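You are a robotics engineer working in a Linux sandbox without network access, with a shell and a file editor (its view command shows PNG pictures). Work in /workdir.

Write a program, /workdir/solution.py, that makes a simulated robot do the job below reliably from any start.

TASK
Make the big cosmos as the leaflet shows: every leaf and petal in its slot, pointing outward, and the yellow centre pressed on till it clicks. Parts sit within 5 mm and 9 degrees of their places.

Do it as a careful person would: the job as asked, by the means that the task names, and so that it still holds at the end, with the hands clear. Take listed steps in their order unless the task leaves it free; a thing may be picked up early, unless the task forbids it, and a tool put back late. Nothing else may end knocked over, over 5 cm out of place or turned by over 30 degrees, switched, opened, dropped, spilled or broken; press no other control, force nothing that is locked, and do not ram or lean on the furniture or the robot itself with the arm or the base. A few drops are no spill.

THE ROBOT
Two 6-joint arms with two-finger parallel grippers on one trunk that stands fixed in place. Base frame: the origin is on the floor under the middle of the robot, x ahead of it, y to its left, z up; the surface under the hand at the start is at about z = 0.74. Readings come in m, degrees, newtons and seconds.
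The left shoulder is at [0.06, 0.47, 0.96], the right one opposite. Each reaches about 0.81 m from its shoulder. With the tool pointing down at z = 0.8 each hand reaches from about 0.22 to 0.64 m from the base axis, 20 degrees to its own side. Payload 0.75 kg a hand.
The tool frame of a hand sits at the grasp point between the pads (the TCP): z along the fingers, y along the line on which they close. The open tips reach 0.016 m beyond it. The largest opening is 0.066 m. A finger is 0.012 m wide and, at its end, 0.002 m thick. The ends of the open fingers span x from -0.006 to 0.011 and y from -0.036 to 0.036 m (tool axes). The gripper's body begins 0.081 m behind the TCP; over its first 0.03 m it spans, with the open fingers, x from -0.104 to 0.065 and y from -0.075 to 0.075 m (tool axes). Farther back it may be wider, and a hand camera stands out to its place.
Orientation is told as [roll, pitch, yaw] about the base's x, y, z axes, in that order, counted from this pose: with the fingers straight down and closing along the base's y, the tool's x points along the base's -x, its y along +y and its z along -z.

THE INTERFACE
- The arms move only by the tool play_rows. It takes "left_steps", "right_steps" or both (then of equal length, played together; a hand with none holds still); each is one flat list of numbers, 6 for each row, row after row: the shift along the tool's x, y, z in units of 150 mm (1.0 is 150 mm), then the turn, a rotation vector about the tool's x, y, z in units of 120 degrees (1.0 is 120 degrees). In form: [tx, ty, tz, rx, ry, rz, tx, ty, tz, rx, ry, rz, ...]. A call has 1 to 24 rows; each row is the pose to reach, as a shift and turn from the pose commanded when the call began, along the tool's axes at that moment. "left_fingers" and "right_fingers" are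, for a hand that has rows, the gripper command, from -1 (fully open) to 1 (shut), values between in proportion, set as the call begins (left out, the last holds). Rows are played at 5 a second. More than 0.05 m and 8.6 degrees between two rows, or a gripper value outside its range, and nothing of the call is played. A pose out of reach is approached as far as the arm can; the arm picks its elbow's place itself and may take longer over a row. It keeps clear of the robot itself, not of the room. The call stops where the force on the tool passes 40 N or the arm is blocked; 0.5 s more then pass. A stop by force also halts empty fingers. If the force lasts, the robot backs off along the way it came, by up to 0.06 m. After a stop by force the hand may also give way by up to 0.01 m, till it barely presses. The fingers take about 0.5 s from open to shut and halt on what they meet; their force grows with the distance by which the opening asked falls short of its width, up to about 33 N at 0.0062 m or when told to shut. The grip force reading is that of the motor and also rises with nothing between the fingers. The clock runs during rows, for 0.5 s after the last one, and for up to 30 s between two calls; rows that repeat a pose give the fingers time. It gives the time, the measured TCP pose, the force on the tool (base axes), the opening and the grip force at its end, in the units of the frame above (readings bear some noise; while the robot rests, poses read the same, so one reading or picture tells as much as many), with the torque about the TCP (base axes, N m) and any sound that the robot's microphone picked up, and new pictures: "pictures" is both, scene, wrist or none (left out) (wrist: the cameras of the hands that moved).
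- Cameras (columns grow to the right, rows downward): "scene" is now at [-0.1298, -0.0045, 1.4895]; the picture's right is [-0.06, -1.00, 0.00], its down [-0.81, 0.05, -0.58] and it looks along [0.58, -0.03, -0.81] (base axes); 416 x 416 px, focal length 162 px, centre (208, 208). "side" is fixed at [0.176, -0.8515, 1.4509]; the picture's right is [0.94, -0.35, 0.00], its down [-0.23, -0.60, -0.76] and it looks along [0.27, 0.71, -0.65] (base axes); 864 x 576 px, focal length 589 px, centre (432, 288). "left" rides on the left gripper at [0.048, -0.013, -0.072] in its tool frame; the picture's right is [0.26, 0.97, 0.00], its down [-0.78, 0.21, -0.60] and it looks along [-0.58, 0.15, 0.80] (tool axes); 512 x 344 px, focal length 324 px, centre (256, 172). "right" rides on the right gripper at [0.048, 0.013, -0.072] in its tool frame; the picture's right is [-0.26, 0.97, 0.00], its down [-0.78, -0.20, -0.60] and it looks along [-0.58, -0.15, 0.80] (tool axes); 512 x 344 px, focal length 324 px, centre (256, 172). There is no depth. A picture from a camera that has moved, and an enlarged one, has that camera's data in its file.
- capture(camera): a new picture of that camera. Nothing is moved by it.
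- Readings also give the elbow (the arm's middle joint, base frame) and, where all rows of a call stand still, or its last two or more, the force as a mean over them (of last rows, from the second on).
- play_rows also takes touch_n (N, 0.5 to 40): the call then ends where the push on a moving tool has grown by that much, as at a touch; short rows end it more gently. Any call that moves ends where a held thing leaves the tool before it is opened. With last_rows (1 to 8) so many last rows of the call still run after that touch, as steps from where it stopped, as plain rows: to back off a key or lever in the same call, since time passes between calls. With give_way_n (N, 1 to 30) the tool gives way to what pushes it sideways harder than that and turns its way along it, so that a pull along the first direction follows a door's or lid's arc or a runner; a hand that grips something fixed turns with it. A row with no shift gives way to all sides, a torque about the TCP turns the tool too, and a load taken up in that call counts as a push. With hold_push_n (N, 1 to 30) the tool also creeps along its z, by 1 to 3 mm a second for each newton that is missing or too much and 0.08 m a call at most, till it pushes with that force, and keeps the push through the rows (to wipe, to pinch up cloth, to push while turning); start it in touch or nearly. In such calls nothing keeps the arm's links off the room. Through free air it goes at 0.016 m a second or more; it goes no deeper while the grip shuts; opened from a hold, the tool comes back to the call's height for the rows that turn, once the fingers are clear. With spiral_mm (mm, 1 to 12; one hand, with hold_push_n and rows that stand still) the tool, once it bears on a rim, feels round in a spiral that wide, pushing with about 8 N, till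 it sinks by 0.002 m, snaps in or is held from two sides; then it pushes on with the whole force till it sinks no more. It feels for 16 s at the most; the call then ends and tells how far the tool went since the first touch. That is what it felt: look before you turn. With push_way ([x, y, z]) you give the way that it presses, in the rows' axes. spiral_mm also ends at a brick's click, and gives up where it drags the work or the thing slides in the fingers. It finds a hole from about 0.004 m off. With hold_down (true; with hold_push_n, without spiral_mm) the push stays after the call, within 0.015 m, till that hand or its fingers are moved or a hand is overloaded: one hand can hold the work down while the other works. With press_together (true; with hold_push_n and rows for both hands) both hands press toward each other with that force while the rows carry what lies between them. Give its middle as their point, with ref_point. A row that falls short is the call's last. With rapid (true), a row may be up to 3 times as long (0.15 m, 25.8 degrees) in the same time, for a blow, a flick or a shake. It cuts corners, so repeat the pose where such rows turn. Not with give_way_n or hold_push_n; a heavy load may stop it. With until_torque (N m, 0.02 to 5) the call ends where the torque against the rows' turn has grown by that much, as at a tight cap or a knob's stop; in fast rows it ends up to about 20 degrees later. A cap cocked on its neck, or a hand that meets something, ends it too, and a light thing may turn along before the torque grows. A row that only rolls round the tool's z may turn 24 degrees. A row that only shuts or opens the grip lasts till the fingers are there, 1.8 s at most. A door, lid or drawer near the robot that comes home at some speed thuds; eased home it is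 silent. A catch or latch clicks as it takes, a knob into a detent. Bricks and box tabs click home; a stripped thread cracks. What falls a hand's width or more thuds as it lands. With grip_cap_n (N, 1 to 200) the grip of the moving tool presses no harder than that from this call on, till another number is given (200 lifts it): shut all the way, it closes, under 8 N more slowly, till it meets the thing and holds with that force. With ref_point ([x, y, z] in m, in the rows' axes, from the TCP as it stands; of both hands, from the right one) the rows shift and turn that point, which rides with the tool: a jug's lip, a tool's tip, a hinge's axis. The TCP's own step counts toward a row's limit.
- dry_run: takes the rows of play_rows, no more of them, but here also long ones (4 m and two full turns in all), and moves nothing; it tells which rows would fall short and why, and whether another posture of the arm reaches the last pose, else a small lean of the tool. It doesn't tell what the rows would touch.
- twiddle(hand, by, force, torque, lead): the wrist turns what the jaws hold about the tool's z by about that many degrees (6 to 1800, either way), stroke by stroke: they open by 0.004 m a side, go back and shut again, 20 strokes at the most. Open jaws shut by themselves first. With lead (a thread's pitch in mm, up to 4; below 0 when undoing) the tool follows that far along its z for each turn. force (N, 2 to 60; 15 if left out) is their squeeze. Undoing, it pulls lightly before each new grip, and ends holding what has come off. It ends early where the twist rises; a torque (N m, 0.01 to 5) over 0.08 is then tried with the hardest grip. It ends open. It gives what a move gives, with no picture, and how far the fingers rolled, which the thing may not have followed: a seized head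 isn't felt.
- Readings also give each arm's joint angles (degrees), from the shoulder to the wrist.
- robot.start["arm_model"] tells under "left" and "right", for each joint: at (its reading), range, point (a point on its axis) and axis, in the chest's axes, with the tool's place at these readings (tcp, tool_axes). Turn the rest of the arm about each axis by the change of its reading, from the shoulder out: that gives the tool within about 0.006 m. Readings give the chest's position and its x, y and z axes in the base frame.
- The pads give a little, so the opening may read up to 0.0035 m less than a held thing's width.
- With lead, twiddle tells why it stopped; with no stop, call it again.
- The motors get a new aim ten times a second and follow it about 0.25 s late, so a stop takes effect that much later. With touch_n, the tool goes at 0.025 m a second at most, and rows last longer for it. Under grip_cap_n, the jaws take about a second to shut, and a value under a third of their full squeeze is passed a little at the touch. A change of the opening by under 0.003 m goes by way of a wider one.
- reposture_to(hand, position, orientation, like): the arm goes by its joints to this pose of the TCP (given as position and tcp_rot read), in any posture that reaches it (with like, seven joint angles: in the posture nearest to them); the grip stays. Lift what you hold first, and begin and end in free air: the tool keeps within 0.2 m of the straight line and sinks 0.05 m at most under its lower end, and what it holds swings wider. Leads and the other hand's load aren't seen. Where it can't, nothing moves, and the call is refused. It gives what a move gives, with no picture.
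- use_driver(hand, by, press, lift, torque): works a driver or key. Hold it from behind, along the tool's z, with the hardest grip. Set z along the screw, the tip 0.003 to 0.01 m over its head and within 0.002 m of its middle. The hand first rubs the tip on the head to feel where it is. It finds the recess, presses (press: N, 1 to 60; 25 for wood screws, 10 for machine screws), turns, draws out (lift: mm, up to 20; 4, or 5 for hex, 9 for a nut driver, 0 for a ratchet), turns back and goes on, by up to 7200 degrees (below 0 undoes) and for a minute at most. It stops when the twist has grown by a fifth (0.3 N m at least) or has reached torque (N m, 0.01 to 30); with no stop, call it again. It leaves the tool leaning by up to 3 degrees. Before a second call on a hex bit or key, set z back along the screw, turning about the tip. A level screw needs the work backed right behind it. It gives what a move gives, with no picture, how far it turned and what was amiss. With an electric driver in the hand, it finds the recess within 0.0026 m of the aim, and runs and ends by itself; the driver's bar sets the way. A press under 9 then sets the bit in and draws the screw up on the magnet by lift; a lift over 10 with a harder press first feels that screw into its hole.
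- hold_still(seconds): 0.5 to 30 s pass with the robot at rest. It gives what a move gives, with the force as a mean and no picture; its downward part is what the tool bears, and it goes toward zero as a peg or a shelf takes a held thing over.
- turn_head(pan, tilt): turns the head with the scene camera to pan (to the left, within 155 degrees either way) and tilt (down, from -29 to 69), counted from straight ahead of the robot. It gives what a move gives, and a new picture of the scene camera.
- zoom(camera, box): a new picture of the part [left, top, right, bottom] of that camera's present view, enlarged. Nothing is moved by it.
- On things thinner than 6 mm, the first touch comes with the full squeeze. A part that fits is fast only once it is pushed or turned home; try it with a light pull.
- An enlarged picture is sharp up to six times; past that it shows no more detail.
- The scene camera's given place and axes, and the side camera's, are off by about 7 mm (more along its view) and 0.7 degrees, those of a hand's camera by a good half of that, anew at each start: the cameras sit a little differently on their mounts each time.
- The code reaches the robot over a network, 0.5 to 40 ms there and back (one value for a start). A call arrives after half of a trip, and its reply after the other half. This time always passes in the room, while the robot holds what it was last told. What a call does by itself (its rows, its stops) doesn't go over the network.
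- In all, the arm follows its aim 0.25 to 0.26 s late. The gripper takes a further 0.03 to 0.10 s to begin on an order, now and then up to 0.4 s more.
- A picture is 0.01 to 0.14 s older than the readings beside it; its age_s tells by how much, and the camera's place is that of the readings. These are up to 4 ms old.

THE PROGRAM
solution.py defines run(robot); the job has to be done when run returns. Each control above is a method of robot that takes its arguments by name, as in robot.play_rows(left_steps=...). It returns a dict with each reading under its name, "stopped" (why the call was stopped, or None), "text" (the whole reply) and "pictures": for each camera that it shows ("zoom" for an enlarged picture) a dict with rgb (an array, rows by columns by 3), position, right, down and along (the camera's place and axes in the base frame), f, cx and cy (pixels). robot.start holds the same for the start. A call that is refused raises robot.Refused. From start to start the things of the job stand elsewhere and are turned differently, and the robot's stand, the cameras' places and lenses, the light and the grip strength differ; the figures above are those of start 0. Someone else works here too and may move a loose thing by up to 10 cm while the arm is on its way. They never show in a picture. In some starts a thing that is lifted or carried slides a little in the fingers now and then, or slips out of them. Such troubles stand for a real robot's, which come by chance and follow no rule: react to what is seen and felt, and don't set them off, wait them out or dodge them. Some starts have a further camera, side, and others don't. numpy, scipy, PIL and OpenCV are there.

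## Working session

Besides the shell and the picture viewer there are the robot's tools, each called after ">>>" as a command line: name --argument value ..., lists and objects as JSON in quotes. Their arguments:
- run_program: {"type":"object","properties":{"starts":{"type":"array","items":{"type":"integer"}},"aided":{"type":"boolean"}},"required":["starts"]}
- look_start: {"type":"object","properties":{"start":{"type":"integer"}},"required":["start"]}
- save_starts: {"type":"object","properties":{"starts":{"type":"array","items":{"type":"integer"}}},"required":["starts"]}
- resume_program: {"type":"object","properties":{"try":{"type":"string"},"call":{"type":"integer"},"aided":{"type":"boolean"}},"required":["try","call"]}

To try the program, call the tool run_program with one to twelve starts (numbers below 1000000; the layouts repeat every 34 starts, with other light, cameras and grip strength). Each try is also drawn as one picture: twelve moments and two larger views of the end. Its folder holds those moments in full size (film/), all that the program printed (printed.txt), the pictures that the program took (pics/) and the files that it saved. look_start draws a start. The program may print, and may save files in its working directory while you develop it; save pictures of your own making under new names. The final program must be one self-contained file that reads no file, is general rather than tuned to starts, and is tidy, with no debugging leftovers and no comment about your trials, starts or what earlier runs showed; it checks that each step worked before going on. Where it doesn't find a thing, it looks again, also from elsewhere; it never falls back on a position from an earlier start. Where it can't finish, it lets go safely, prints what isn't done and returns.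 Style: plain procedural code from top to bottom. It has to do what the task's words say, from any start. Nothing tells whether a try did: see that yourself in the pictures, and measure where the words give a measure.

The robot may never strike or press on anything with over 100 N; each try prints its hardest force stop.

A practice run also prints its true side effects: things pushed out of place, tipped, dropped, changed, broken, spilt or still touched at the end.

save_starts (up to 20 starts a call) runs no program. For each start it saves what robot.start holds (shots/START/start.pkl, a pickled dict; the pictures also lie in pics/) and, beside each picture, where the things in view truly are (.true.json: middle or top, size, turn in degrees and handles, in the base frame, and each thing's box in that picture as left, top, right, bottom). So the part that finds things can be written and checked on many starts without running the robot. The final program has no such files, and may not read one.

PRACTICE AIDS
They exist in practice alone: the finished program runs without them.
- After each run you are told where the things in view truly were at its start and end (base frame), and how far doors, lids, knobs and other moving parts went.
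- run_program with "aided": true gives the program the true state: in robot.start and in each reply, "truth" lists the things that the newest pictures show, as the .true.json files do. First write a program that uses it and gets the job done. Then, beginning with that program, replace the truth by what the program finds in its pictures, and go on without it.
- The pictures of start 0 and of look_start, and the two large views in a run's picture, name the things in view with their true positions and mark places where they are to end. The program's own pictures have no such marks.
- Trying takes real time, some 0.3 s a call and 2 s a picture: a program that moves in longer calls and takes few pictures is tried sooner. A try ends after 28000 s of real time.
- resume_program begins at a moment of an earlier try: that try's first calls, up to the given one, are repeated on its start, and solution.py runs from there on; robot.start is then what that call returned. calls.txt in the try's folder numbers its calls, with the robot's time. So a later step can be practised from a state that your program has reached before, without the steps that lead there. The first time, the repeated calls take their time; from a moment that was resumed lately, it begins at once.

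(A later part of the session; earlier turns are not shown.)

```bash
cd /workdir; cat src/a_geom.py src/b_model.py
```

```text
from types import SimpleNamespace as Record

import cv2
import numpy as np
from scipy import ndimage
from scipy.spatial.transform import Rotation

MM = 0.001
DEG = np.pi / 180
TABLE = 0.74
UP = np.array([0.0, 0.0, 1.0])
DOWN = np.diag([-1.0, 1.0, -1.0, 1.0])
RANDOM = np.random.default_rng(0)


class Trouble(Exception):
    """A step did not go as planned."""


# ---------------------------------------------------------------- poses (4 x 4, stackable)

def shift(x=0.0, y=0.0, z=0.0):
    x, y, z = np.broadcast_arrays(x, y, z)
    T = np.tile(np.eye(4), x.shape + (1, 1))
    T[..., :3, 3] = np.stack([x, y, z], -1)
    return T


def turn(axis, angle):
    i, j = {"x": (1, 2), "y": (2, 0), "z": (0, 1)}[axis]
    T = np.tile(np.eye(4), np.shape(angle) + (1, 1))
    T[..., i, i] = T[..., j, j] = np.cos(angle)
    T[..., j, i], T[..., i, j] = np.sin(angle), -np.sin(angle)
    return T


def inv(T):
    return np.linalg.inv(T)


def carry(T, points):
    """Points (n x 3) as the pose or poses T carry them."""
    return points @ np.swapaxes(T[..., :3, :3], -1, -2) + T[..., None, :3, 3]


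def nudged(T, step):
    """T shifted by step[:3] and turned about its own origin by step[3:], in the outer axes."""
    step = np.asarray(step, float)
    out = np.broadcast_to(T, np.broadcast_shapes(T.shape, step.shape[:-1] + (4, 4))).copy()
    out[..., :3, 3] += step[..., :3]
    if step.shape[-1] == 6:
        out[..., :3, :3] = Rotation.from_rotvec(step[..., 3:]).as_matrix() @ out[..., :3, :3]
    return out


def raised(T, distance):
    return nudged(T, [0, 0, distance])


def drawn_back(T, distance):
    return T @ shift(0, 0, -distance)


def gap(A, B):
    """The step that nudges A onto B."""
    return np.r_[B[:3, 3] - A[:3, 3], Rotation.from_matrix(B[:3, :3] @ A[:3, :3].T).as_rotvec()]


def norm(v):
    return np.linalg.norm(v, axis=-1)


def grid(*axes):
    return [a.ravel() for a in np.meshgrid(*axes, indexing="ij")]


def in_batches(function, items, size):
    """function(items), worked out a batch at a time to spare memory."""
    return np.hstack([[]] + [function(items[k:k + size]) for k in range(0, len(items), size)])


def heading(T):
    """Direction of a part's blade on the table, taken from its crosswise axis."""
    return np.arctan2(-T[..., 0, 1], T[..., 1, 1])


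# ---------------------------------------------------------------- arm kinematics

UPPER, BEND, FORE, WRIST = np.hypot(0.0595, 0.3), np.arctan2(0.0595, 0.3), 0.3, 0.1998
JOINT_LOW = np.array([-170, -95, 16, -120, 13, -163]) * DEG
JOINT_HIGH = np.array([170, 67, 170, 120, 119, 163]) * DEG


def wrist_of(arm, T):
    return T[..., :3, 3] - WRIST * T[..., :3, 2] - arm.shoulder


def arm_frame(wrist):
    """The first three joint angles for a wrist place, and the forearm's axes."""
    elbow = np.arccos(np.clip((norm(wrist) ** 2 - UPPER ** 2 - FORE ** 2) / (2 * UPPER * FORE), -1, 1))
    waist = np.arctan2(wrist[..., 1], wrist[..., 0])
    lift = (np.arctan2(norm(wrist[..., :2]), wrist[..., 2]) - BEND
            - np.arctan2(FORE * np.sin(elbow), UPPER + FORE * np.cos(elbow)))
    return [waist, lift, elbow + BEND], turn("z", waist) @ turn("y", lift + elbow + BEND)


def joints_for(arm, T):
    first, forearm = arm_frame(wrist_of(arm, T))
    M = np.swapaxes(forearm, -1, -2) @ T
    return np.stack(first + [np.arctan2(M[..., 1, 2], M[..., 0, 2]), np.arccos(np.clip(M[..., 2, 2], -1, 1)),
                             np.arctan2(M[..., 2, 1], -M[..., 2, 0])], -1)


def tool_at(arm, wrist, last):
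    """The tool's pose for a wrist place and the last three joint angles."""
    T = arm_frame(wrist)[1] @ turn("z", last[..., 0]) @ turn("y", last[..., 1]) @ turn("z", last[..., 2])
    T[..., :3, 3] = arm.shoulder + wrist + WRIST * T[..., :3, 2]
    return T


def tool_for(arm, q):
    lift, fold = q[..., 1] + BEND, q[..., 1] + q[..., 2]
    radius, z = UPPER * np.sin(lift) + FORE * np.sin(fold), UPPER * np.cos(lift) + FORE * np.cos(fold)
    return tool_at(arm, np.stack([radius * np.cos(q[..., 0]), radius * np.sin(q[..., 0]), z], -1), q[..., 3:])


def joint_room(arm, T):
    """How far the joints stay from their limits."""
    q = joints_for(arm, T)
    return np.minimum(q - JOINT_LOW, JOINT_HIGH - q).min(-1)


# ---------------------------------------------------------------- shapes

def box(xs, ys, zs):
    """All points with these coordinates, which are given in mm."""
    return np.c_[tuple(grid(xs, ys, zs))] * MM


def arc(radius, z, angles):
    c, s = np.cos(angles), np.sin(angles)
    return np.c_[radius * c, radius * s, z + 0 * c], np.c_[-s, c, 0 * c]


def rings(*profile, count=36):
    """Points round the z axis for each (radius, z) in mm."""
    return np.vstack([arc(radius * MM, z * MM, np.arange(count) * 2 * np.pi / count)[0] for radius, z in profile])


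def mirrored(points):
    return np.vstack([points, points * [1, -1, 1]])


# A leaf or petal has its origin under its tab, z along the tab and x toward the blade.
HALF_X, HALF_Y, CHAMFER, TAB, COLLAR = 2.9 * MM, 5.9 * MM, 3 * MM, 16 * MM, 29.9 * MM
RIMS = {  # one half of each blade's rim, in mm
    "large": [(3.1, 6.4, 28.3), (9.1, 8.4, 30.3), (16.2, 12.1, 32.6), (24.5, 17.4, 35.5), (34.8, 24.1, 38.9),
              (42.2, 28.5, 41.3), (50.2, 31.8, 43.6), (56.8, 32.4, 45.2), (62.5, 31.1, 46.1), (71.5, 24.3, 46.3),
              (82.6, 17, 46.5), (83.1, 12.7, 45), (82.6, 8.5, 43.4), (87.8, 0, 44.6)],
    "small": [(3.6, 6.5, 29.7), (6.6, 7.4, 32.3), (12.2, 10.2, 36.9), (16.3, 12.6, 40.1), (20.9, 15.4, 43.6),
              (25, 17.6, 46.6), (29.3, 19.3, 49.4), (33.6, 19.8, 51.9), (37.3, 18.9, 53.6), (45.1, 13.3, 55.1),
              (48.5, 10.7, 55.5), (48.8, 8, 54.4), (48.5, 5.3, 53.5), (51.6, 0, 54.2)],
    "leaf": [(2.2, 6.4, 30.8), (8.5, 12.2, 34.4), (16.9, 16.9, 38.7), (25.8, 19.7, 42.9), (32.9, 20.4, 45.7),
             (39.2, 20, 47.9), (45.4, 18.6, 49.7), (52.3, 16, 51.2), (60.8, 11.7, 52.3), (69, 6.2, 52.5),
             (76.7, 0, 52.5)]}
RIMS = {kind: np.array(rim) * MM for kind, rim in RIMS.items()}
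BLADES = {kind: np.polyfit(rim[:-2, 0], rim[:-2, 2], 1) for kind, rim in RIMS.items()}  # z as a line in x
LYING = {"large": 27 * DEG, "small": 47 * DEG, "leaf": 34 * DEG, "centre": 0.0}  # tilt when resting on the table
FALLEN = {"large": (31, 63, 194), "small": (40, 67, 211), "leaf": (45, 60, 204)}  # keeled over, on its side, its back
HEAD = shift(0, 0, COLLAR)

# The yellow centre has its origin in the middle of its flat underside.
DOME = rings((19.3, 0), (19.3, 13.5), (15.3, 18.2), (8, 21.5), (1, 22.6))

PIECES = {kind: [box((-2.9, 2.9), (-5.9, 5.9), heights) for heights in ((0, 16), (16, 30))]
          + [mirrored(rim[k:k + 2]) for k in range(len(rim) - 1)] for kind, rim in RIMS.items()}
PIECES["centre"] = [DOME]
BODY = {kind: np.vstack([PIECES[kind][0], mirrored(rim), rim * [1, 0, 1]]) for kind, rim in RIMS.items()}
BODY["centre"] = rings((19.3, 0), (18, 16), count=12)

# The stand has its origin in the middle of the green disc's top.
DISC_R, DISC_H, BOSS_R, PEG_H = 54 * MM, 14 * MM, 8 * MM, 27 * MM
BASE_R, BASE_TOP, STAND_H, RACK_H = 75 * MM, -95 * MM, 125 * MM, 20 * MM
BASE, STEM, DISC = rings((75, -125), (75, -95)), rings((8, -95), (8, 29)), rings((54, 0), (54, -14), (10, -30))
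BOSS, PEG = rings((8, 0), (8, 17), count=24), rings((3.9, 17), (3.9, 24.5), (2.6, 27), count=16)
SLOT_X, SLOT_Y, DEPTH, PEG_DEPTH = 3.3 * MM, 6.3 * MM, 14 * MM, 9.5 * MM
SLOTS = {"leaf": turn("z", np.array([-20, -160]) * DEG) @ shift(66 * MM, 0, BASE_TOP),  # in the leaflet's order
         "large": turn("z", np.arange(0, 360, 45) * DEG) @ shift(45 * MM),
         "small": turn("z", np.arange(18, 360, 72) * DEG) @ shift(25 * MM),
         "centre": shift(0, 0, [PEG_H])}
ORDER = list(SLOTS)
SEATS = {kind: slots @ shift(0, 0, -PEG_DEPTH if kind == "centre" else -DEPTH) for kind, slots in SLOTS.items()}
SLUMP = shift(-0.55 * MM) @ turn("y", 3.7 * DEG)  # a seated part leans outward as far as its slot lets it

# The hand, in the tool frame. A finger's y counts from its inner face.
PAD = np.array([3.4, 0, 17]) * MM  # between the fingertips
FINGER = np.vstack([box((-1.5, 8.5), (0, 2.5), (17.4,)), box((-24, 22), (6, 28), (-45,)),
                    box((-24, 22), (8, 36), (-62,))])
FINGERTIP = np.vstack([box((-1.5, 8.5), (0, 2.5), (17,)), box((-5, 10.5), (1, 7), (7,)),
                       box((-9, 13), (2, 12), (-5,)), box((-14, 1, 16), (3, 18), (-20,))])
HAND = np.vstack([box((-20, 0, 22), (-38, -15, 15, 38), (-40,)), box((-20, 27), np.linspace(-75, 75, 7), (-68,)),
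                  box((-20, 27), (-75, 75), (-100,)), box((-114, -88, -62, -40), (-22, 0, 22), (-90,)),
                  box((-114,), (-22, 0, 22), (-135,)), box((48, 68), (-26, 0, 26), (-68,)),
                  box((68,), (-26, 0, 26), (-94,)), rings((42, -150), (42, -220), count=8)])


def segments(pieces):
    """Sample points and their tangents along straight pieces (from, to, count)."""
    a, b, count = (np.repeat(column, [piece[2] for piece in pieces], 0) for column in zip(*pieces))
    along = (np.hstack([np.arange(piece[2]) for piece in pieces]) + 0.5) / count * 0.9 + 0.05
    return a + (b - a) * along[:, None], (b - a) / norm(b - a)[:, None]


def finger_edges(opening):
    corners = np.array([(7.96, 0.24, 17.38), (-1.23, 0.1, 17.13), (-12.17, 3.08, -14),
                        (8.58, 2.48, 16.59), (14.88, 15.42, -14)]) * MM + [0, opening / 2, 0]
    return segments([(c[i], c[j], count) for c in (corners, corners * [1, -1, 1])
                     for i, j, count in ((0, 1, 4), (1, 2, 12), (3, 4, 10))])


def seen_from(eye, points):
    """Where the points show to an eye that looks at the origin, in units of its focal length."""
    rays = (points - eye) @ np.linalg.svd(eye[None])[2].T
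    return rays[:, 1:] / np.maximum(abs(rays[:, :1]), 0.01)


def silhouette(points, eye):
    """The outline of a convex body from the place eye."""
    outline = points[cv2.convexHull(seen_from(eye, points).astype("f4"), returnPoints=False)[:, 0]]
    return segments([(a, b, 1 + int(norm(b - a) / 0.004)) for a, b in zip(outline, np.roll(outline, 1, 0))])


def unhidden(points, pieces, eye):
    """Which of the points no convex piece hides from the place eye."""
    def pixels(places):
        return np.clip(seen_from(eye, places) * 200 + 250, 0, 499).astype("i4")

    depths = np.full((500, 500), np.inf, "f4")
    for piece in sorted(pieces, key=lambda piece: -norm(piece - eye).max()):
        cv2.fillConvexPoly(depths, cv2.convexHull(pixels(piece)), float(norm(piece - eye).max()))
    columns, rows = pixels(points).T
    return norm(points - eye) < cv2.erode(depths, np.ones((3, 3)))[rows, columns] + 2 * MM


OUTLINES = {kind: segments([(a, b, 3) for half in (rim, rim * [1, -1, 1]) for a, b in zip(half, half[1:])])
            for kind, rim in RIMS.items()}


def part_edges(kind, eye, with_tab=True):
    """The edges of a part that show from the place eye."""
    if kind == "centre":
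        return silhouette(DOME, eye)
    corners = [(HALF_X, HALF_Y), (-HALF_X, HALF_Y), (-HALF_X, -HALF_Y), (HALF_X, -HALF_Y)]
    facing = [eye[1] > HALF_Y, eye[0] < -HALF_X, eye[1] < -HALF_Y, eye[0] > HALF_X]
    pieces = []
    for i, (c, d) in enumerate(zip(corners, corners[1:] + corners[:1])):
        if facing[i] != facing[i - 1]:
            pieces.append(((*c, TAB + MM), (*c, COLLAR - MM), 6))
            if with_tab:
                pieces.append(((*c, CHAMFER + MM), (*c, TAB - MM), 6))
        if facing[i]:
            pieces.append(((*c, TAB), (*d, TAB), 5))
            if with_tab:
                pieces.append(((*c, CHAMFER), (*d, CHAMFER), 5))
        elif i != 3:
            pieces.append(((*c, COLLAR), (*d, COLLAR), 4))
    rim, (slope, level), (points, tangents) = RIMS[kind], BLADES[kind], segments(pieces)
    under, over = (p @ [-slope, 0, 1] - level for p in (points, eye))
    x, y, _ = (points + (eye - points) * (under / (under - over))[:, None]).T
    seen = (under * over > 0) | (abs(y) > np.interp(x, rim[:, 0], rim[:, 1], -1, -1) + MM)
    return np.vstack([points[seen], OUTLINES[kind][0]]), np.vstack([tangents[seen], OUTLINES[kind][1]])


def blade_points(kind, across, wider=0.0):
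    rim = RIMS[kind][1:-1] + [0, wider, 0]
    return np.vstack([rim * [1, share, 1] for share in across])


INSIDE = {kind: blade_points(kind, (-0.8, -0.3, 0.3, 0.8)) for kind in RIMS}
AROUND = {kind: np.vstack([blade_points(kind, (1, -1), 5 * MM), rim[-1] + box((5,), (-8, 0, 8), (0,))])
          for kind, rim in RIMS.items()}
INSIDE["centre"], AROUND["centre"] = rings((6, 10), (15, 10), count=12), rings((29, 10), count=24)
MIDDLE = {kind: points.mean(0) for kind, points in INSIDE.items()}


def slot_edges(slots):
    points, tangents = segments(
        [((s * SLOT_X, -4.5 * MM, 0), (s * SLOT_X, 4.5 * MM, 0), 5) for s in (1, -1)]
        + [((-2 * MM, s * SLOT_Y, 0), (2 * MM, s * SLOT_Y, 0), 3) for s in (1, -1)])
    return carry(slots, points).reshape(-1, 3), (tangents @ np.swapaxes(slots[:, :3, :3], 1, 2)).reshape(-1, 3)


def pieces_at(kind, T):
    return [carry(T, piece) for piece in PIECES[kind]]


def seated_pieces(stand, filled):
    return [piece for kind in SEATS for seat in SEATS[kind][filled[kind]]
            for piece in pieces_at(kind, stand @ seat @ SLUMP)]
```

```bash
cd /workdir; cat src/g_act.py
```

```text
# ---------------------------------------------------------------- looking with a hand's camera

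OPEN, EMPTY = 0.066, 0.001
GAIN = 0.5


def use(job, arm):
    """Get the other arm out of this one's way."""
    for other in job.arms:
        if other is not arm:
            park(other)


def height_near(job, point):
    """How high the hand must pass within its own length of the point."""
    return ground_of(job, job.stand).fine[(norm(CELLS - point[:2]) < 0.2) & (CELLS[..., 0] > BEAM_X)].max() + 0.03


def see_part(job, arm, view, part):
    """Find a part anew near where it is thought to be. Gives its pose as this arm reckons."""
    def rating(found):
        step = gap(part.pose @ pivot, found[0] @ pivot)
        return found[1] - 5 * norm(step[:2]) - 0.1 * min(norm(step[3:]), 0.5)

    kind, pivot, view = part.kind, shift(*MIDDLE[part.kind]), Record(**{**vars(view), "T": nudged(view.T, -arm.offset)})
    T, fit = polish(lambda poses: part_score(view, kind, poses @ inv(pivot)), part.pose @ pivot,
                    spread_of((7, 7, 2), 0 if kind == "centre" else 3), 9, 250)
    T, met = fit_part([view], kind, T @ inv(pivot), spread_of(2, 3), (2.5, 1.5, 0.8))
    found = [(T, 0.7 * fit + 0.3 * met), *find_parts(view, kind, 2, place_of(part), 0.04)]
    found = [(T, score) for T, score in found if score > 0.45]
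    if not found:
        raise Trouble(f"the {kind} part is not where it was seen")
    T = fit_any_way_up(view, kind, max(found, key=rating)[0])
    return nudged(shift(*T[:3, 3] - part.pose[:3, 3]) @ part.pose if kind == "centre" else T, arm.offset)


def follow_part(arm, earlier, kind, T, mm, degrees):
    """The pose of a part that is near the pose T. An earlier view from elsewhere helps to tell its tilt."""
    def score(poses):
        return part_score(view, kind, poses @ inv(pivot)) + 0.5 * part_score(earlier, kind, poses @ inv(pivot))

    def fit(start):
        found, met = fit_part([view], kind, start, spread_of(mm, degrees), (4, 3, 2, 1.2, 0.8, 0.6), T[2, 2] < 0.985)
        return found, met, met + 0.5 * score(found[None] @ pivot)[0]

    view, pivot = look(arm), shift(*MIDDLE[kind])
    turns = (0,) if kind == "centre" else (0.5, 2, 3) if mm > 4 else (0.5,)
    starts = [polish(score, T @ pivot, spread_of(mm, k * degrees), 10, 250)[0] @ inv(pivot) for k in turns]
    fits = [fit(start) for start in (T, *starts)]
    if max(met for _, met, _ in fits) < 0.8:
        steps = mm * box(*[np.linspace(-3, 3, 13)] * 3)
        scores = part_score(view, kind, nudged(T, steps)) - 5 * norm(steps)
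        fits += [fit(nudged(T, step)) for step in steps[np.argsort(-scores)[:8]]]
    T, met, _ = max(fits, key=lambda fit: fit[2])
    if met < 0.45:
        raise Trouble(f"the {kind} part was lost from sight")
    return T


def see_held(arm, views, loosely=False, with_tab=True):
    """Mend the pose of the held part from these views. Gives the share of its edges that were met."""
    def score(steps):
        return part_score(views[0], kind, pad @ steps @ inv(pad) @ T)

    def fit(step, freedom, reaches=(4, 3, 2, 1.2, 0.8, 0.5, 0.4)):
        found, met = fit_part(views, kind, pad @ step @ inv(pad) @ T, freedom * play_room, reaches, with_tab)
        return found, met, met - min(0.01 * norm(gap(T @ HEAD, found @ HEAD) / spread_of(1, 2)), 0.15)

    kind, tool = arm.kind, views[0].tool
    T, pad = tool @ arm.held, tool @ shift(*PAD) @ shift(0, 0, -0.005)
    play_room = spread_of(1, 2) if kind in ("leaf", "centre") else spread_of((1, 0.3, 1), (0.6, 2, 0.6))
    swung = turn("y", np.arange(-40, 41, 4) * DEG * (kind != "centre"))
    fits = [fit(swung[10], 1, (2, 1.2, 0.8, 0.5, 0.4))]
    if loosely or fits[0][1] < (0.75 if with_tab or kind == "leaf" else 0.5):
        near = [polish(score, step, 2.5 * play_room, 8, 250)[0] for step in (swung[10], swung[score(swung).argmax()])]
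        fits += [fit(step, 2.5) for step in (*near, *swung[8:13:2])]
    if with_tab and max(met for _, met, _ in fits) < 0.6:
        fits += [fit(polish(score, step, spread_of(5, 12 * (kind != "centre")), 10, 400)[0], 3) for step in swung[::4]]
    T, arm.met, _ = max(fits, key=lambda fit: fit[2])
    arm.held = inv(tool) @ T
    return arm.met


def see_stand(job, arm, views, loosely=False):
    """Mend the stand's pose as this arm reckons it. Any lean that it shows tells what the wrist's joints are off."""
    tool, fresh, stand = views[0].tool, arm.stand is None, stand_for(job, arm)
    if arm.kind:
        views = [hide(view, pieces_at(arm.kind, tool @ arm.held), int(view.f / 130)) for view in views]
    fits = [] if loosely else [fit_stand(views, stand, job.filled, spread_of(2, 0.4), (3, 2, 1.2, 0.8, 0.5))]
    if loosely or fits[0][1] < 0.42:
        fits += [fit_stand(views, start, job.filled, spread_of(5, 3 if loosely else 1), (5, 4, 3, 2, 1.2, 0.8, 0.5))
                 for start in (stand, *(track_stand(views[0], stand, job.filled, mm)[0] for mm in (4, 9)))]
    stand, met = max(fits, key=lambda fit: fit[1])
    surprise = norm(gap(nudged(job.stand, arm.offset), stand) / spread_of(45 if arm.tuned else 70, 14))
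    if met < (0.42 if loosely else 0.25) or surprise > 1:
        raise Trouble("the stand is not where it was seen")
    q = joints_for(arm, told(arm))
    axes = np.array([gap(tool_for(arm, q), tool_for(arm, q + step))[3:] / 1e-4 for step in 1e-4 * np.eye(6)[3:]])
    error = gap(stand, job.stand)[3:] * [0, 0, fresh * (0.5 if arm.tuned else 1)] + np.cross(stand[:3, 2], UP)
    change = np.linalg.solve(axes @ axes.T + 0.02 * np.eye(3), axes @ error)
    arm.twist = np.clip(arm.twist + np.r_[0, 0, 0, change], -7 * DEG, 7 * DEG)
    arm.stand = reading(arm) @ inv(tool) @ stand
    if not arm.tuned:
        arm.tuned, arm.offset = True, gap(job.stand, arm.stand)[:3]
    return met


def stand_for(job, arm):
    return nudged(job.stand, arm.offset) if arm.stand is None else arm.stand


def visit_stand(job, arm, like):
    """Have a look at the stand with an empty hand."""
    travel(arm, nudged(viewing_pose(job, arm, job.stand[:3, 3], like, 0.18), arm.offset), opening=OPEN)
    see_stand(job, arm, [look(arm)], loosely=True)


# ---------------------------------------------------------------- taking and setting down

def close_in(arm, T):
    """Bring the tool the last millimetres to T, as near as it gets."""
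    glide(arm, drawn_back(T, 0.005), GAIN)
    for _ in range(3):
        if (missing := glide(arm, T, GAIN)) < 1.5 * MM:
            break
    if missing > 4 * MM:
        raise Trouble(f"something is in the {arm.name} hand's way")


def squared(held, G):
    """How a part lies in the hand once the pads have centred it and turned it square for the grip G."""
    across = held[:3, :3] @ G[:3, 1]
    held = nudged(shift(*PAD), np.r_[0, 0, 0, np.cross(across, [0, 1, 0])]) @ shift(*-PAD) @ held
    return nudged(held, [0, -carry(held @ G, PAD[None])[0, 1], 0])


def lies_otherwise(job, part, T):
    """Whether a close look shows a part turned too far for the chosen grip. If so, its pose is mended."""
    if norm(gap(part.pose, T)[3:]) < 14 * DEG:
        return False
    if part.score < SEEN_CLOSELY:
        job.failed.pop()
    part.pose, part.score = nudged(T, place_of(part) - middle_of(part.kind, T)), SEEN_CLOSELY
    return True


def rack_came_along(view, T):
    """Whether a part that was lifted from the pose T has left no dark slot behind, though its place is in sight."""
    def light(points):
        return sample(view.light, project(view, carry(mouths, points))).mean(1)

    mouth, hole = T @ shift(0, 0, DEPTH), box((-1.5, 1.5), (-4, 0, 4), (0,))
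    mouths, rims = nudged(mouth, box(range(-8, 9), range(-8, 9), (0,))), box((-7,), (-4, 0, 4), (0,))
    around = np.min([light(rims), *(light(box((-2, 2), (y,), (0,))) for y in (-10, 10))], 0)
    return in_sight(view, carry(mouth, np.vstack([hole, 2 * rims]))).all() and max(around - light(hole)) < 0.28


def take(job, pick):
    """Look at a part and pick it up, unless it turns out to lie otherwise than the grip was chosen for."""
    arm, part, kind = pick.arm, pick.part, pick.part.kind
    use(job, arm)
    if not arm.tuned and norm((job.stand[:3, 3] - arm.shoulder)[:2]) < 0.68:
        visit_stand(job, arm, reading(arm))
    job.failed.append(pick)
    view_from = viewing_pose(job, arm, place_of(part), part.pose @ pick.pose, 0.2)
    travel(arm, nudged(view_from, arm.offset), opening=OPEN)
    first = hide(look(arm), stand_pieces(nudged(job.stand, arm.offset), job.filled), 4)
    T = see_part(job, arm, first, part)
    if lies_otherwise(job, part, T):
        return
    travel(arm, drawn_back(T @ pick.pose, 0.035), height_near(job, place_of(part)))
    for _ in range(3):
        before, T = T, follow_part(arm, first, kind, T, 6, 3)
        if lies_otherwise(job, part, T):
            return
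        if norm((T - before)[:3] @ pick.pose @ np.r_[PAD, 1]) < 0.007:
            break
        glide(arm, drawn_back(T @ pick.pose, 0.03), GAIN)
    glide(arm, drawn_back(T @ pick.pose, 0.016), GAIN, opening=max(pick.opening, 0.04))
    T = follow_part(arm, first, kind, T, 3, 2)
    arm.offset += 0.5 * (np.clip(middle_of(kind, T) - place_of(part), -0.04, 0.04) - arm.offset)
    glide(arm, drawn_back(T @ pick.pose, 0.01), GAIN, opening=pick.opening)
    close_in(arm, T @ pick.pose)
    held = squared(inv(reading(arm)) @ T, GRIPS[kind].poses[pick.grip])
    if grip(arm, 0) < EMPTY:
        raise Trouble(f"the fingers missed the {kind} part")
    arm.kind, arm.held = kind, held
    job.parts = [other for other in job.parts if other is not part]
    gripped = reading(arm)
    glide(arm, raised(gripped, 0.045), stride=0.012)
    view = look(arm)
    met = see_held(arm, [view], loosely=True)
    if in_rack(part) and opening_of(arm) > EMPTY and rack_came_along(hide(view, pieces_at(kind, view.tool @ held)), T):
        glide(arm, gripped, stride=0.006, touch_n=20)
        let_go(arm, pick.opening, 0.03)
        raise Trouble(f"the {kind} part is jammed in its rack")
    if met < 0.4 or opening_of(arm) < EMPTY:
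        raise Trouble(f"the {kind} part is not in the hand as it should be")
    job.failed = [other for other in job.failed if not same_part(other.part, part)]


def well_held(arm):
    """Whether the part lies in the fingers so that it can go into its slot."""
    low, high = {"leaf": (0.0365, 0.0415), "centre": (0.035, 0.0395)}.get(arm.kind, (0.009, 0.0123))
    return low < opening_of(arm) < high and arm.met > 0.5 and fit_to_insert(arm.kind, inv(arm.held))


def let_go(arm, opening, distance):
    arm.kind = None
    grip(arm, opening)
    glide(arm, drawn_back(reading(arm), distance), stride=0.02)


def set_down(job, arm):
    """Lay the held part on a free spot, and ease the fingers off it so that it doesn't keel over."""
    for _ in range(3):
        held, (release, spot, risk) = arm.held, choose_spot(job, arm)
        travel(arm, nudged(release, arm.offset + 0.04 * UP) @ inv(held))
        if see_held(arm, [look(arm)]) < 0.5:
            arm.held = held
        if opening_of(arm) < EMPTY:
            raise Trouble(f"the {arm.kind} part has left the hand")
        if norm(gap(held, arm.held)[3:]) < 7 * DEG:
            break
    T, unsure = nudged(release, arm.offset) @ inv(arm.held), risk > 0.4 or arm.met < 0.5
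    glide(arm, raised(T, 0.008), GAIN, 0.005, touch_n=20)
    if not arm.reply["stopped"]:
        glide(arm, raised(T, 0 if unsure else -0.004), stride=0.003, touch_n=20)
    unsure = unsure or (reading(arm) - T)[2, 3] > 0.01
    relax(arm)
    job.parts.append(Record(kind=arm.kind, pose=spot, score=0.9))
    job.stale, job.left_at, arm.kind = job.stale or unsure, spot[:2, 3], None
    grip(arm, opening_of(arm) + 0.004)
    let_go(arm, OPEN if unsure else min(opening_of(arm) + 0.016, OPEN), 0.045)


def slide_stand(job):
    """Take the stand by its boss, ease its weight and slide it to the goal."""
    goal, job.goal, job.stale = job.goal, None, True
    choice = stand_grips(job, goal)
    if choice is None:
        raise Trouble("the stand can't be slid there")
    arm, G = choice
    use(job, arm)
    visit_stand(job, arm, job.stand @ G)
    travel(arm, drawn_back(arm.stand @ G, 0.04), TABLE + STAND_H + 0.05, opening=0.028)
    see_stand(job, arm, [look(arm)], loosely=True)
    glide(arm, drawn_back(arm.stand @ G, 0.018), GAIN)
    close_in(arm, arm.stand @ G)
    if abs(grip(arm, 0) - 2 * BOSS_R) > 0.003:
        raise Trouble("the fingers missed the stand's boss")
    path = nudged(slide_path(job, goal), gap(job.stand, arm.stand)) @ G
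    for other in job.arms:
        other.stand = None
    glide(arm, raised(path[0], 0.02), stride=0.005)
    rows = [within_reach(arm, raised(T, 0.02)) for A, B in zip(path, path[1:]) for T in line(A, B, 0.01)]
    drive(arm, joints_for(arm, np.array(rows)))
    glide(arm, path[-1], stride=0.004)
    relax(arm)
    job.stand = goal
    let_go(arm, 0.028, 0.04)


# ---------------------------------------------------------------- putting a part into its slot

FIRST_LOOK = {"leaf": (LEAF_LOOK, 0, 0.125), "large": (-0.055, 0, 0.05), "small": (-0.042, 0, 0.06)}
AIM = {"leaf": (1.6 * MM, -0.2 * MM), "large": (-1.1 * MM, 0.2 * MM), "small": (-1.9 * MM, 0.2 * MM)}
NUDGES = np.array([(0, 0), (0, 0), (-1.3, 0), (1.5, 0), (0, 1.5), (0, -1.5), (-2.6, 0), (2.8, 0)]) * MM
LEAF_NUDGES = NUDGES[[0, 5, 3, 4, 2, 1, 7, 6]]


def holding(arm, slot, x, y, z):
    """The tool pose that holds the part square to the slot, at that place from its mouth."""
    return arm.stand @ slot @ shift(x, y, z) @ inv(arm.held)


def tab_at(arm, slot):
    return (inv(arm.stand @ slot) @ reading(arm) @ arm.held)[:3, 3]


def see_both(job, arm, loosely=False, zoom_on=None):
    """Look at the held part and the stand; closely too, if a point is given."""
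    views = [look(arm)] + ([] if zoom_on is None else [look(arm, zoom_on, 0.03)])
    in_front = [carry(arm.stand, piece) for piece in (BOSS, PEG)] if arm.kind == "small" and not loosely else []
    held_views = [hide(view, in_front, int(view.f / 200)) for view in views[:1 if arm.kind == "leaf" else 2]]
    if see_held(arm, held_views) < 0.35 or opening_of(arm) < EMPTY:
        raise Trouble(f"the {arm.kind} part has left the hand")
    see_stand(job, arm, views, loosely)


def beside_peg(arm, stand, slot, side, height):
    """The tool pose that holds the centre to one side of the peg, which it would hide from above."""
    T = stand @ slot @ shift(0, 0, height) @ inv(arm.held)
    return nudged(T, (0.038 * side * T[:3, 1] + 0.3 * (height - 0.02) * T[:3, 0]) * [1, 1, 0])


def see_from_both_sides(job, arm, slot):
    """Find the peg. Errors of the two looks cancel."""
    stands = []
    for side in (1, -1):
        glide(arm, beside_peg(arm, arm.stand, slot, side, 0.025), GAIN)
        see_both(job, arm)
        stands.append(arm.stand)
    arm.stand = nudged(stands[0], gap(*stands) / 2)


def push_in(arm, slot, nudge):
    """Lower the tab into the slot till it bears on something. Tells whether it went home."""
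    held = arm.held
    sink_onto(arm, held[:3, 3], (arm.stand @ slot @ shift(*nudge))[:3, 3], 0.005)
    for depth, least in ((None, -0.009), (0.008, 0.002), (0.013, 0.006), (DEPTH + 0.006, DEPTH - 0.004)):
        if depth:
            glide(arm, holding(arm, slot, *nudge, -depth), stride=0.003)
        if arm.kind == "leaf" and depth != 0.013 or depth == DEPTH + 0.006:
            see_held(arm, [look(arm)], with_tab=False)
        swung = norm(gap(held, arm.held)[3:])
        if -tab_at(arm, slot)[2] < least or swung > (14 if depth else 2.3) * DEG:
            return False
    return True


def feed_in(job, arm, index, slot):
    """Take aim and try till the tab goes into the slot. Tells whether it did."""
    kind, mouth, aim = arm.kind, (arm.stand @ slot)[:3, 3], AIM[arm.kind]
    if kind != "leaf":
        glide(arm, holding(arm, slot, 0, 0, 0.042), GAIN)
    for nudge in np.roll(LEAF_NUDGES if kind == "leaf" else NUDGES, 1 - job.misses[kind][index], 0):
        if kind == "leaf":
            glide(arm, holding(arm, slot, LEAF_LOOK, 0, 0.012), GAIN)
            see_both(job, arm, zoom_on=mouth)
        glide(arm, holding(arm, slot, 0, 0, 0.018), GAIN)
        glide(arm, holding(arm, slot, 0, 0, 0.009), GAIN)
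        see_both(job, arm, zoom_on=None if kind == "leaf" else mouth + [0, 0, 0.012])
        if not well_held(arm):
            break
        for _ in range(3):
            if norm(tab_at(arm, slot) - [0, 0, 0.009]) > 0.005:
                glide(arm, holding(arm, slot, 0, 0, 0.009), GAIN)
        if push_in(arm, slot, aim + nudge):
            return True
        tab, eye = tab_at(arm, slot), (inv(arm.stand @ slot) @ reading(arm) @ arm.mount)[:3, 3]
        if kind != "leaf" and abs(tab[2]) < 0.007:  # resting on the disc, it shows the error along the line of sight
            aim = tab[2] * eye[:2] / max(eye[2], norm(eye[:2])) - [0.5 * MM, 0]
        glide(arm, raised(reading(arm), 0.014 - tab[2]), stride=0.008)
        if not fit_to_insert(kind, inv(arm.held)):
            break
        job.misses[kind][index] += 1
    return False


def press_on(job, arm, slot):
    """Set the centre on its peg and press till it clicks. Tells whether it did."""
    for nudge in NUDGES:
        see_from_both_sides(job, arm, slot)
        if not well_held(arm):
            break
        for height in (0.016, 0.008):
            glide(arm, holding(arm, slot, 0, 0, height), GAIN)
        arm.heard = ""
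        sink_onto(arm, arm.held[:3, 3], (arm.stand @ slot @ shift(*nudge, -0.002))[:3, 3], 0.005)
        for depth, least in ((0.008, -0.002), (0.012, 0.002), (0.017, 0.003), (0.023, 0.004), (0.03, 0.004)):
            glide(arm, holding(arm, slot, *nudge, -depth), stride=0.003)
            if "snap" in arm.heard:
                return True
            if -tab_at(arm, slot)[2] < least:
                break
        glide(arm, raised(reading(arm), 0.023 - tab_at(arm, slot)[2]), stride=0.008)
    return False


def insert(job, arm, index, spin):
    """Put the held part into its place, let go, and see that it sits."""
    kind, slot = arm.kind, SLOTS[arm.kind][index] @ spin
    job.misses[kind][index], job.may_slide, stand = job.misses[kind][index] + 1, True, stand_for(job, arm)
    travel(arm, beside_peg(arm, stand, slot, 1, 0.05) if kind == "centre"
           else stand @ slot @ shift(*FIRST_LOOK[kind]) @ inv(arm.held))
    see_both(job, arm, loosely=True)
    if not well_held(arm) or not (press_on(job, arm, slot) if kind == "centre" else feed_in(job, arm, index, slot)):
        if kind == "leaf":  # out from under the disc first
            outward = (arm.stand @ slot)[:3, 0] * (LEAF_LOOK - tab_at(arm, slot)[0])
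            glide(arm, nudged(reading(arm), outward + 0.006 * UP))
        glide(arm, raised(reading(arm), 0.03))
        return set_down(job, arm)
    for _ in range(3):
        relax(arm)
        width, job.filled[kind][index] = opening_of(arm), True
        let_go(arm, width + 0.009, 0.04)
        if kind == "centre" or (proud := stands_proud(job, arm, kind, index)) < 3 * MM:
            job.dead_ends, job.in_vain, job.stale = [], 0, job.stale or job.filled[kind].all()
            return
        glide(arm, drawn_back(holding(arm, slot, 0, 0, proud - DEPTH), 0.02), GAIN, opening=width + 0.012)
        close_in(arm, holding(arm, slot, 0, 0, proud - DEPTH))
        grip(arm, 0)
        glide(arm, holding(arm, slot, 0, 0, -DEPTH - 0.008), stride=0.003)
    raise Trouble(f"the {kind} part does not go all the way in")


def stands_proud(job, arm, kind, index):
    """How far a part that was let go stands out of its slot."""
    grip(arm, OPEN)
    view = look(arm)
    see_stand(job, arm, [view])
    seat = view.tool @ inv(reading(arm)) @ arm.stand @ SEATS[kind][index]
    starts = seat @ shift(0, 0, np.array([0, 4, 8, 11]) * MM) @ turn("y", np.array([3, 4, 6, 10]) * DEG)
    fits = [fit_part([view], kind, start, spread_of((1, 1, 2), (2, 3, 2)), (2.5, 2, 1.2, 0.8, 0.6), False)
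            for start in starts]
    T, met = max(fits, key=lambda fit: fit[1] - 5 * norm((fit[0] - seat)[:3, 3]))
    error = gap(np.eye(4), inv(seat) @ T)
    if met < 0.35 or norm(error[:2]) > 0.006:
        job.filled[kind][index] = False
        raise Trouble(f"the {kind} part is not in its slot")
    return error[2]
```

```bash
cd /workdir; cat src/h_run.py src/e_world.py
```

```text
# ---------------------------------------------------------------- the job

MOST_STEPS, MOST_TROUBLES, MOST_DEAD_ENDS = 300, 40, 7


def survey(job):
    for arm in job.arms:
        park(arm)
    before = job.stand
    take_stock(job, scene_view(job))
    job.stale = False
    if before is None or norm(gap(before, job.stand) * [1, 1, 1, 0.1, 0.1, 0.1]) > 0.025:
        job.goal, job.may_slide = None, True
        for arm in job.arms:
            arm.stand = None


def glance(job, kind, point):
    """What a hand's camera finds of this kind round a point, from a side picked at random."""
    arm = job.arms[int(point[1] < 0)]
    use(job, arm)
    like = shift(*point) @ turn("z", RANDOM.uniform(-2, 2) - arm.side * 0.5) @ DOWN
    travel(arm, nudged(viewing_pose(job, arm, point, like, 0.25), arm.offset), opening=OPEN)
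    view = look(arm)
    view = hide(Record(**{**vars(view), "T": nudged(view.T, -arm.offset)}), stand_pieces(job.stand, job.filled), 6)
    return [Record(kind=kind, pose=settled(job, kind, fit_any_way_up(view, kind, T), view.T[:3, 3]),
                   score=score - 0.2 * (1 - in_sight(view, carry(T, BODY[kind])).mean()))
            for T, score in find_parts(view, kind, 2) if at_cells(bulk(job.cells), middle_of(kind, T)) < 0.6]


def search(job, kind):
    """Look again for a part that is missing or seems beyond reach: from the head, then with the hands."""
    survey(job)
    if one_within_grasp(job, kind):
        return
    hints = sorted([part for part in job.hints + job.parts if part.kind == kind], key=lambda part: -part.score)
    places = [*carry(shift(*job.stand[:3, 3]), rings((90, -115), count=4)),
              *box((380, 560), range(-500, 501, 200), (TABLE / MM,))]
    points = [*map(place_of, hints), np.r_[job.left_at, TABLE],
              *sorted(places, key=lambda place: norm(place[:2] - job.left_at))]
    best = None
    while points and (best is None or belief(job, best) < SURE):
        point = points.pop(0)
        for part in glance(job, kind, point):
            if belief(job, part) > (0.5 if best is None else belief(job, best)):
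                best, points = part, [place_of(part)] + points
    if best is None:
        job.dead_ends.append(job.stand)
        job.goal = choose_goal(job, True)
        raise Trouble(f"a {kind} part is nowhere to be seen")
    best.score, job.stale = SEEN_CLOSELY, True
    job.parts = [part for part in job.parts if part.kind != kind] + best_parts(job, kind, [best] + job.parts)
    if not one_within_grasp(job, kind):
        job.dead_ends.append(job.stand)
        raise Trouble(f"a {kind} part lies beyond reach")


def recover(job):
    """After any trouble: forget what is not truly held, get the hands clear, and look at everything anew."""
    job.shaken, job.stale = False, True
    for pick in job.failed:
        pick.part.score = min(pick.part.score, SURE)
    for arm in job.arms:
        if arm.kind and opening_of(arm) < EMPTY:
            arm.kind, job.left_at = None, told(arm)[:2, 3]
        if not arm.parked:
            if not arm.kind and arm.reply[arm.name + "_grip_force"] > 5:
                grip(arm, min(opening_of(arm) + 0.015, OPEN))
            play(arm, line(arm.aim, drawn_back(arm.aim, 0.035), 0.02))


def step(job):
    kind, arm = phase_of(job), next((arm for arm in job.arms if arm.kind), None)
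    if arm:
        use(job, arm)
        seat = choose_seat(job, arm) if arm.kind == kind and job.goal is None and well_held(arm) else None
        return insert(job, arm, *seat) if seat else set_down(job, arm)
    if job.goal is None and not one_within_grasp(job, kind):
        return search(job, kind)
    pick = next_pick(job)
    return take(job, pick) if pick else slide_stand(job)


def finish(job):
    """Leave the hands empty and clear, and tell what isn't done."""
    for arm in job.arms:
        for action in (lambda: recover(job) if job.shaken else None, lambda: set_down(job, arm) if arm.kind else None,
                       lambda: park(arm)):
            try:
                action()
            except (Trouble, job.robot.Refused) as trouble:
                print(trouble)
    for kind, filled in job.filled.items():
        if missing := (~filled | job.lost.get(kind, False)).sum():
            print(f"not done: {missing} of {len(filled)} {kind} parts are not in place")


def run(robot):
    job = Record(robot=robot, arms=[make_arm(robot, name) for name in ("left", "right")], boxes=None, cells=None,
                 tilt=50, stand=None, goal=None, may_slide=True, in_vain=0, parts=[], hints=[], failed=[],
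                 dead_ends=[], lost={}, left_at=np.array([0.45, 0]), backdrop=np.nan, stale=True, shaken=False,
                 filled={kind: np.zeros(len(slots), bool) for kind, slots in SLOTS.items()},
                 misses={kind: np.zeros(len(slots), int) for kind, slots in SLOTS.items()})
    work(job)


def work(job):
    troubles = 0
    for _ in range(MOST_STEPS):
        try:
            if job.shaken:
                recover(job)
            if job.stale:
                survey(job)
            if phase_of(job) is None or len(job.dead_ends) > MOST_DEAD_ENDS:
                break
            step(job)
        except (Trouble, job.robot.Refused) as trouble:
            print(trouble)
            job.shaken, troubles = True, troubles + 1
            if troubles > MOST_TROUBLES:
                break
    finish(job)


# ---------------------------------------------------------------- a map of the table

CELL, CORNER = 4 * MM, np.array([0.1, -0.92])
CELLS = CORNER + CELL * np.moveaxis(np.mgrid[:220, :460], 0, -1)
BARE, RACK, OTHER, VOID = range(4)
BEAM_X, BEAM_H = 0.16, 0.18  # the robot's own beam that carries its arms


def at_cells(image, points):
    index = np.clip(np.rint((points[..., :2] - CORNER) / CELL).astype(int), 0, np.array(image.shape) - 1)
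    return image[index[..., 0], index[..., 1]]


def piled(heights, pieces):
    """The map of heights with these convex pieces added."""
    layer = np.zeros_like(heights)
    for piece in sorted(pieces, key=lambda piece: piece[:, 2].max()):
        corners = np.rint((piece[:, 1::-1] - CORNER[::-1]) / CELL).astype("i4")
        cv2.fillConvexPoly(layer, cv2.convexHull(corners), float(piece[:, 2].max()))
    return np.maximum(heights, layer)


def widened(heights, cells):
    return cv2.dilate(heights, cv2.getStructuringElement(cv2.MORPH_ELLIPSE, (2 * cells + 1,) * 2))


def bulk(cells):
    """For each cell, the share of its surroundings that is neither bare table nor rack."""
    return ndimage.uniform_filter((cells > RACK).astype("f4"), 25)


def label_cells(view, before):
    """What stands on each cell, the job's things aside. Hidden cells stay as before, or are like their neighbours."""
    def from_above(image, z, outside):
        return sample(image.astype("f4"), project(view, np.dstack([CELLS, z + 0 * CELLS[..., 0]])), outside) > 0.5

    table = np.maximum(colour(view, "grey") * (1 - colour(view, "small")), colour(view, "cream"))
    labels = np.argmax([table, colour(view, "wood"), 0.4 + 0 * table], 0)
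    nearest = ndimage.distance_transform_edt(view.clear < 0.5, (4, 1), return_distances=False, return_indices=True)
    labels = labels[tuple(nearest)]
    other = from_above(ndimage.uniform_filter((labels == OTHER).astype("f4"), 11) > 0.55, TABLE, 1)
    blobs = ndimage.label(ndimage.binary_dilation(other, iterations=2))[0]
    other |= ndimage.binary_closing(other & (blobs == blobs[-1, 0]) & (CELLS[..., 0] > 0.55), np.ones((25, 25)))
    cells = np.where(from_above(labels == RACK, TABLE, 0) & from_above(labels == RACK, TABLE + RACK_H, 0), RACK, BARE)
    cells[other] = OTHER
    begun = np.cumsum(from_above((labels == BARE) & (view.light > -0.6), TABLE, 0), 0) > 1
    cells[np.arange(len(cells))[:, None] < ndimage.median_filter(begun.argmax(0), 75) - 1] = VOID
    if before is not None:
        seen = from_above(view.clear, TABLE, 1) & from_above(view.clear, TABLE + RACK_H, 1)
        cells = np.where(np.where(before == OTHER, bulk(before) > np.where(seen, 0.6, 0.3), ~seen), before, cells)
    return cells


def heights_of(cells):
    """Racks have a known height. Other things may rise like a leaning sign, as high as their shadow allows."""
    row = np.arange(len(cells))[:, None]
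    front = row - np.maximum.accumulate(np.where(cells == OTHER, 0, row))
    back = np.minimum.accumulate(np.where(cells == OTHER, 999, row)[::-1])[::-1] - row
    other = np.minimum(0.01 + CELL * np.minimum(1.9 * front, 1.2 * back), 0.22)
    beam = CELLS[..., 0] < BEAM_X
    return (TABLE + np.select([beam, cells == RACK, cells == OTHER], [BEAM_H, RACK_H, other])).astype("f4")


# ---------------------------------------------------------------- taking stock

SURE, SEEN_CLOSELY = 0.68, 1.1  # scores of a part: beyond doubt, and as a hand's camera has shown it


def scene_view(job):
    """The work area from the head, stitched from four enlarged pictures."""
    if job.boxes is None:
        lens = make_view(job.robot.turn_head(pan=0, tilt=job.tilt)["pictures"]["scene"], 0)
        top, bottom = project(lens, np.array([[0.9, 0, TABLE], [0.24, 0, TABLE]]))[:, 1].astype(int).tolist()
        middle = lens.light.shape[1] // 2
        size = min(bottom - top, middle // 2)
        job.boxes = [[middle + k * size, bottom - size, middle + (k + 1) * size, bottom] for k in range(-2, 2)]
    tiles = [job.robot.zoom(camera="scene", box=part)["pictures"]["zoom"] for part in job.boxes]
    strips = [tile["rgb"].astype("f4") + 1 for tile in tiles]
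    gains = np.cumprod([1] + [np.median(a[:, -2:] / b[:, :2]) for a, b in zip(strips, strips[1:])])
    rgb = np.hstack([strip * gain / gains[2] for strip, gain in zip(strips, gains)])
    return make_view({**tiles[0], "rgb": rgb}, tint_of(np.hstack(strips[1:3])[:, strips[0].shape[1] // 2:]))


def stand_pieces(stand, filled):
    return [carry(stand, piece) for piece in (STEM, DISC)] + seated_pieces(stand, filled)


def middle_of(kind, T):
    return carry(T, MIDDLE[kind][None])[..., 0, :]


def place_of(part):
    return middle_of(part.kind, part.pose)


def same_part(a, b):
    return a.kind == b.kind and norm(place_of(a) - place_of(b)) < 0.024


def belief(job, part):
    """A part's score, less something for each time that it could not be taken."""
    return part.score - 0.06 * sum(same_part(pick.part, part) for pick in job.failed)


def sure_parts(job, kind):
    return [part for part in job.parts if part.kind == kind and part.score > SURE]


def wanted(job, kind):
    """How many parts of this kind should still lie about."""
    return int((~job.filled[kind]).sum()) - sum(arm.kind == kind for arm in job.arms)


def tones(view):
    return np.dstack([view.red, view.blue, view.light / 3])


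def without_backdrop(view, backdrop):
    """The view with no part's colour where it shows just what it did when no part was there."""
    same = cv2.erode((abs(tones(view) - backdrop).max(2) < 0.06).astype("f4"), np.ones((3, 3)))
    colours = {name: colour(view, name) * (1 - same) for name in (*SLOTS, *STALK.values())}
    return Record(**{**vars(view), "colours": {**view.colours, **colours}, "masked": {}})


def check_slots(job, view, stand):
    """Note the parts that plainly no longer show in their slots. Only the topmost can be put in again."""
    for k, kind in enumerate(ORDER[:-1]):
        later = {other: filled & (other in ORDER[k + 1:]) for other, filled in job.filled.items()}
        bare = hide(view, (stand_pieces if kind == "leaf" else seated_pieces)(stand, later))
        seats = stand @ SEATS[kind] @ SLUMP
        shown = np.max([share(bare, name, seats, INSIDE[kind]) for name in ORDER[k:]], 0)
        job.lost[kind] = (shown < 0.2) & (in_sight(bare, carry(seats, INSIDE[kind])).mean(1) > 0.4) & job.filled[kind]
        if not any(filled.any() for filled in later.values()):
            job.filled[kind] &= ~job.lost[kind]


def take_stock(job, view):
    """Find the stand, the loose parts and all else in a view of the whole work area."""
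    stand, score = find_stand(view, job.filled)
    if job.stand is not None:
        still, still_score = track_stand(view, job.stand, job.filled, 4)
        stand, score = (still, still_score) if still_score > score - 0.05 else (stand, score)
    if score < 0.5:
        job.boxes, job.tilt, job.backdrop = None, RANDOM.uniform(42, 58), np.nan
        raise Trouble("the stand is not in sight")
    stand = fit_stand([view], stand, job.filled, spread_of(4, 1.5), (2, 1.2, 0.8))[0]
    job.stand = shift(*cast(view, project(view, stand[None, :3, 3]), TABLE + STAND_H)[0]) @ turn("z", heading(stand))
    check_slots(job, view, stand)
    view, parts, job.hints = hide(view, stand_pieces(stand, job.filled), 3), [], []
    fresh = without_backdrop(view, job.backdrop)
    for kind in SLOTS:
        found = [Record(kind=kind, pose=T, score=score) for T, score in find_parts(fresh, kind, wanted(job, kind) + 2)]
        known = [part for part in job.parts if part.kind == kind and (
                 part.score >= SEEN_CLOSELY or in_sight(view, carry(part.pose, INSIDE[kind])).mean() < 0.6)]
        for part in found:
            part.score = belief(job, part)
        parts += best_parts(job, kind, found + known)
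        job.hints += [part for part in found + known if 0.4 < part.score <= SURE]
    view = hide(view, [carry(stand, BASE)] + [piece for p in parts for piece in pieces_at(p.kind, p.pose)], 4)
    if sum(part.score > SURE for part in parts) == sum(wanted(job, kind) for kind in SLOTS):
        job.backdrop = np.where(np.isnan(job.backdrop) & (view.clear[..., None] > 0.5), tones(view), job.backdrop)
    job.parts, job.cells = parts, label_cells(view, job.cells)
    job.fixed = heights_of(job.cells)
    for part in parts:
        part.pose = settled(job, part.kind, part.pose, view.T[:3, 3])


def settled(job, kind, T, eye):
    """The pose T slid along the line of sight till the part rests on the table or a rack, or stands in a slot."""
    ray = (T[:3, 3] - eye) / (T[2, 3] - eye[2])
    in_slot = nudged(T, ray * (TABLE + RACK_H - DEPTH - T[2, 3]))
    if kind != "centre" and T[2, 2] > np.cos(12 * DEG) and at_cells(job.cells, in_slot[:3, 3]) == RACK:
        return in_slot
    poses = nudged(T, np.outer(np.arange(-40, 41) * MM, ray))
    points = carry(poses, BODY[kind])
    floor = TABLE + RACK_H * at_cells(ndimage.binary_erosion(job.cells == RACK, iterations=2), points)
    return poses[((points[..., 2] - floor).min(1) > 0).argmax()]


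def best_parts(job, kind, candidates):
    """The likeliest of these, without doubles."""
    chosen = []
    for part in sorted(candidates, key=lambda part: -part.score):
        if part.kind == kind and part.score > 0.4 and not any(same_part(other, part) for other in chosen):
            chosen.append(part)
    return chosen[:wanted(job, kind)]
```

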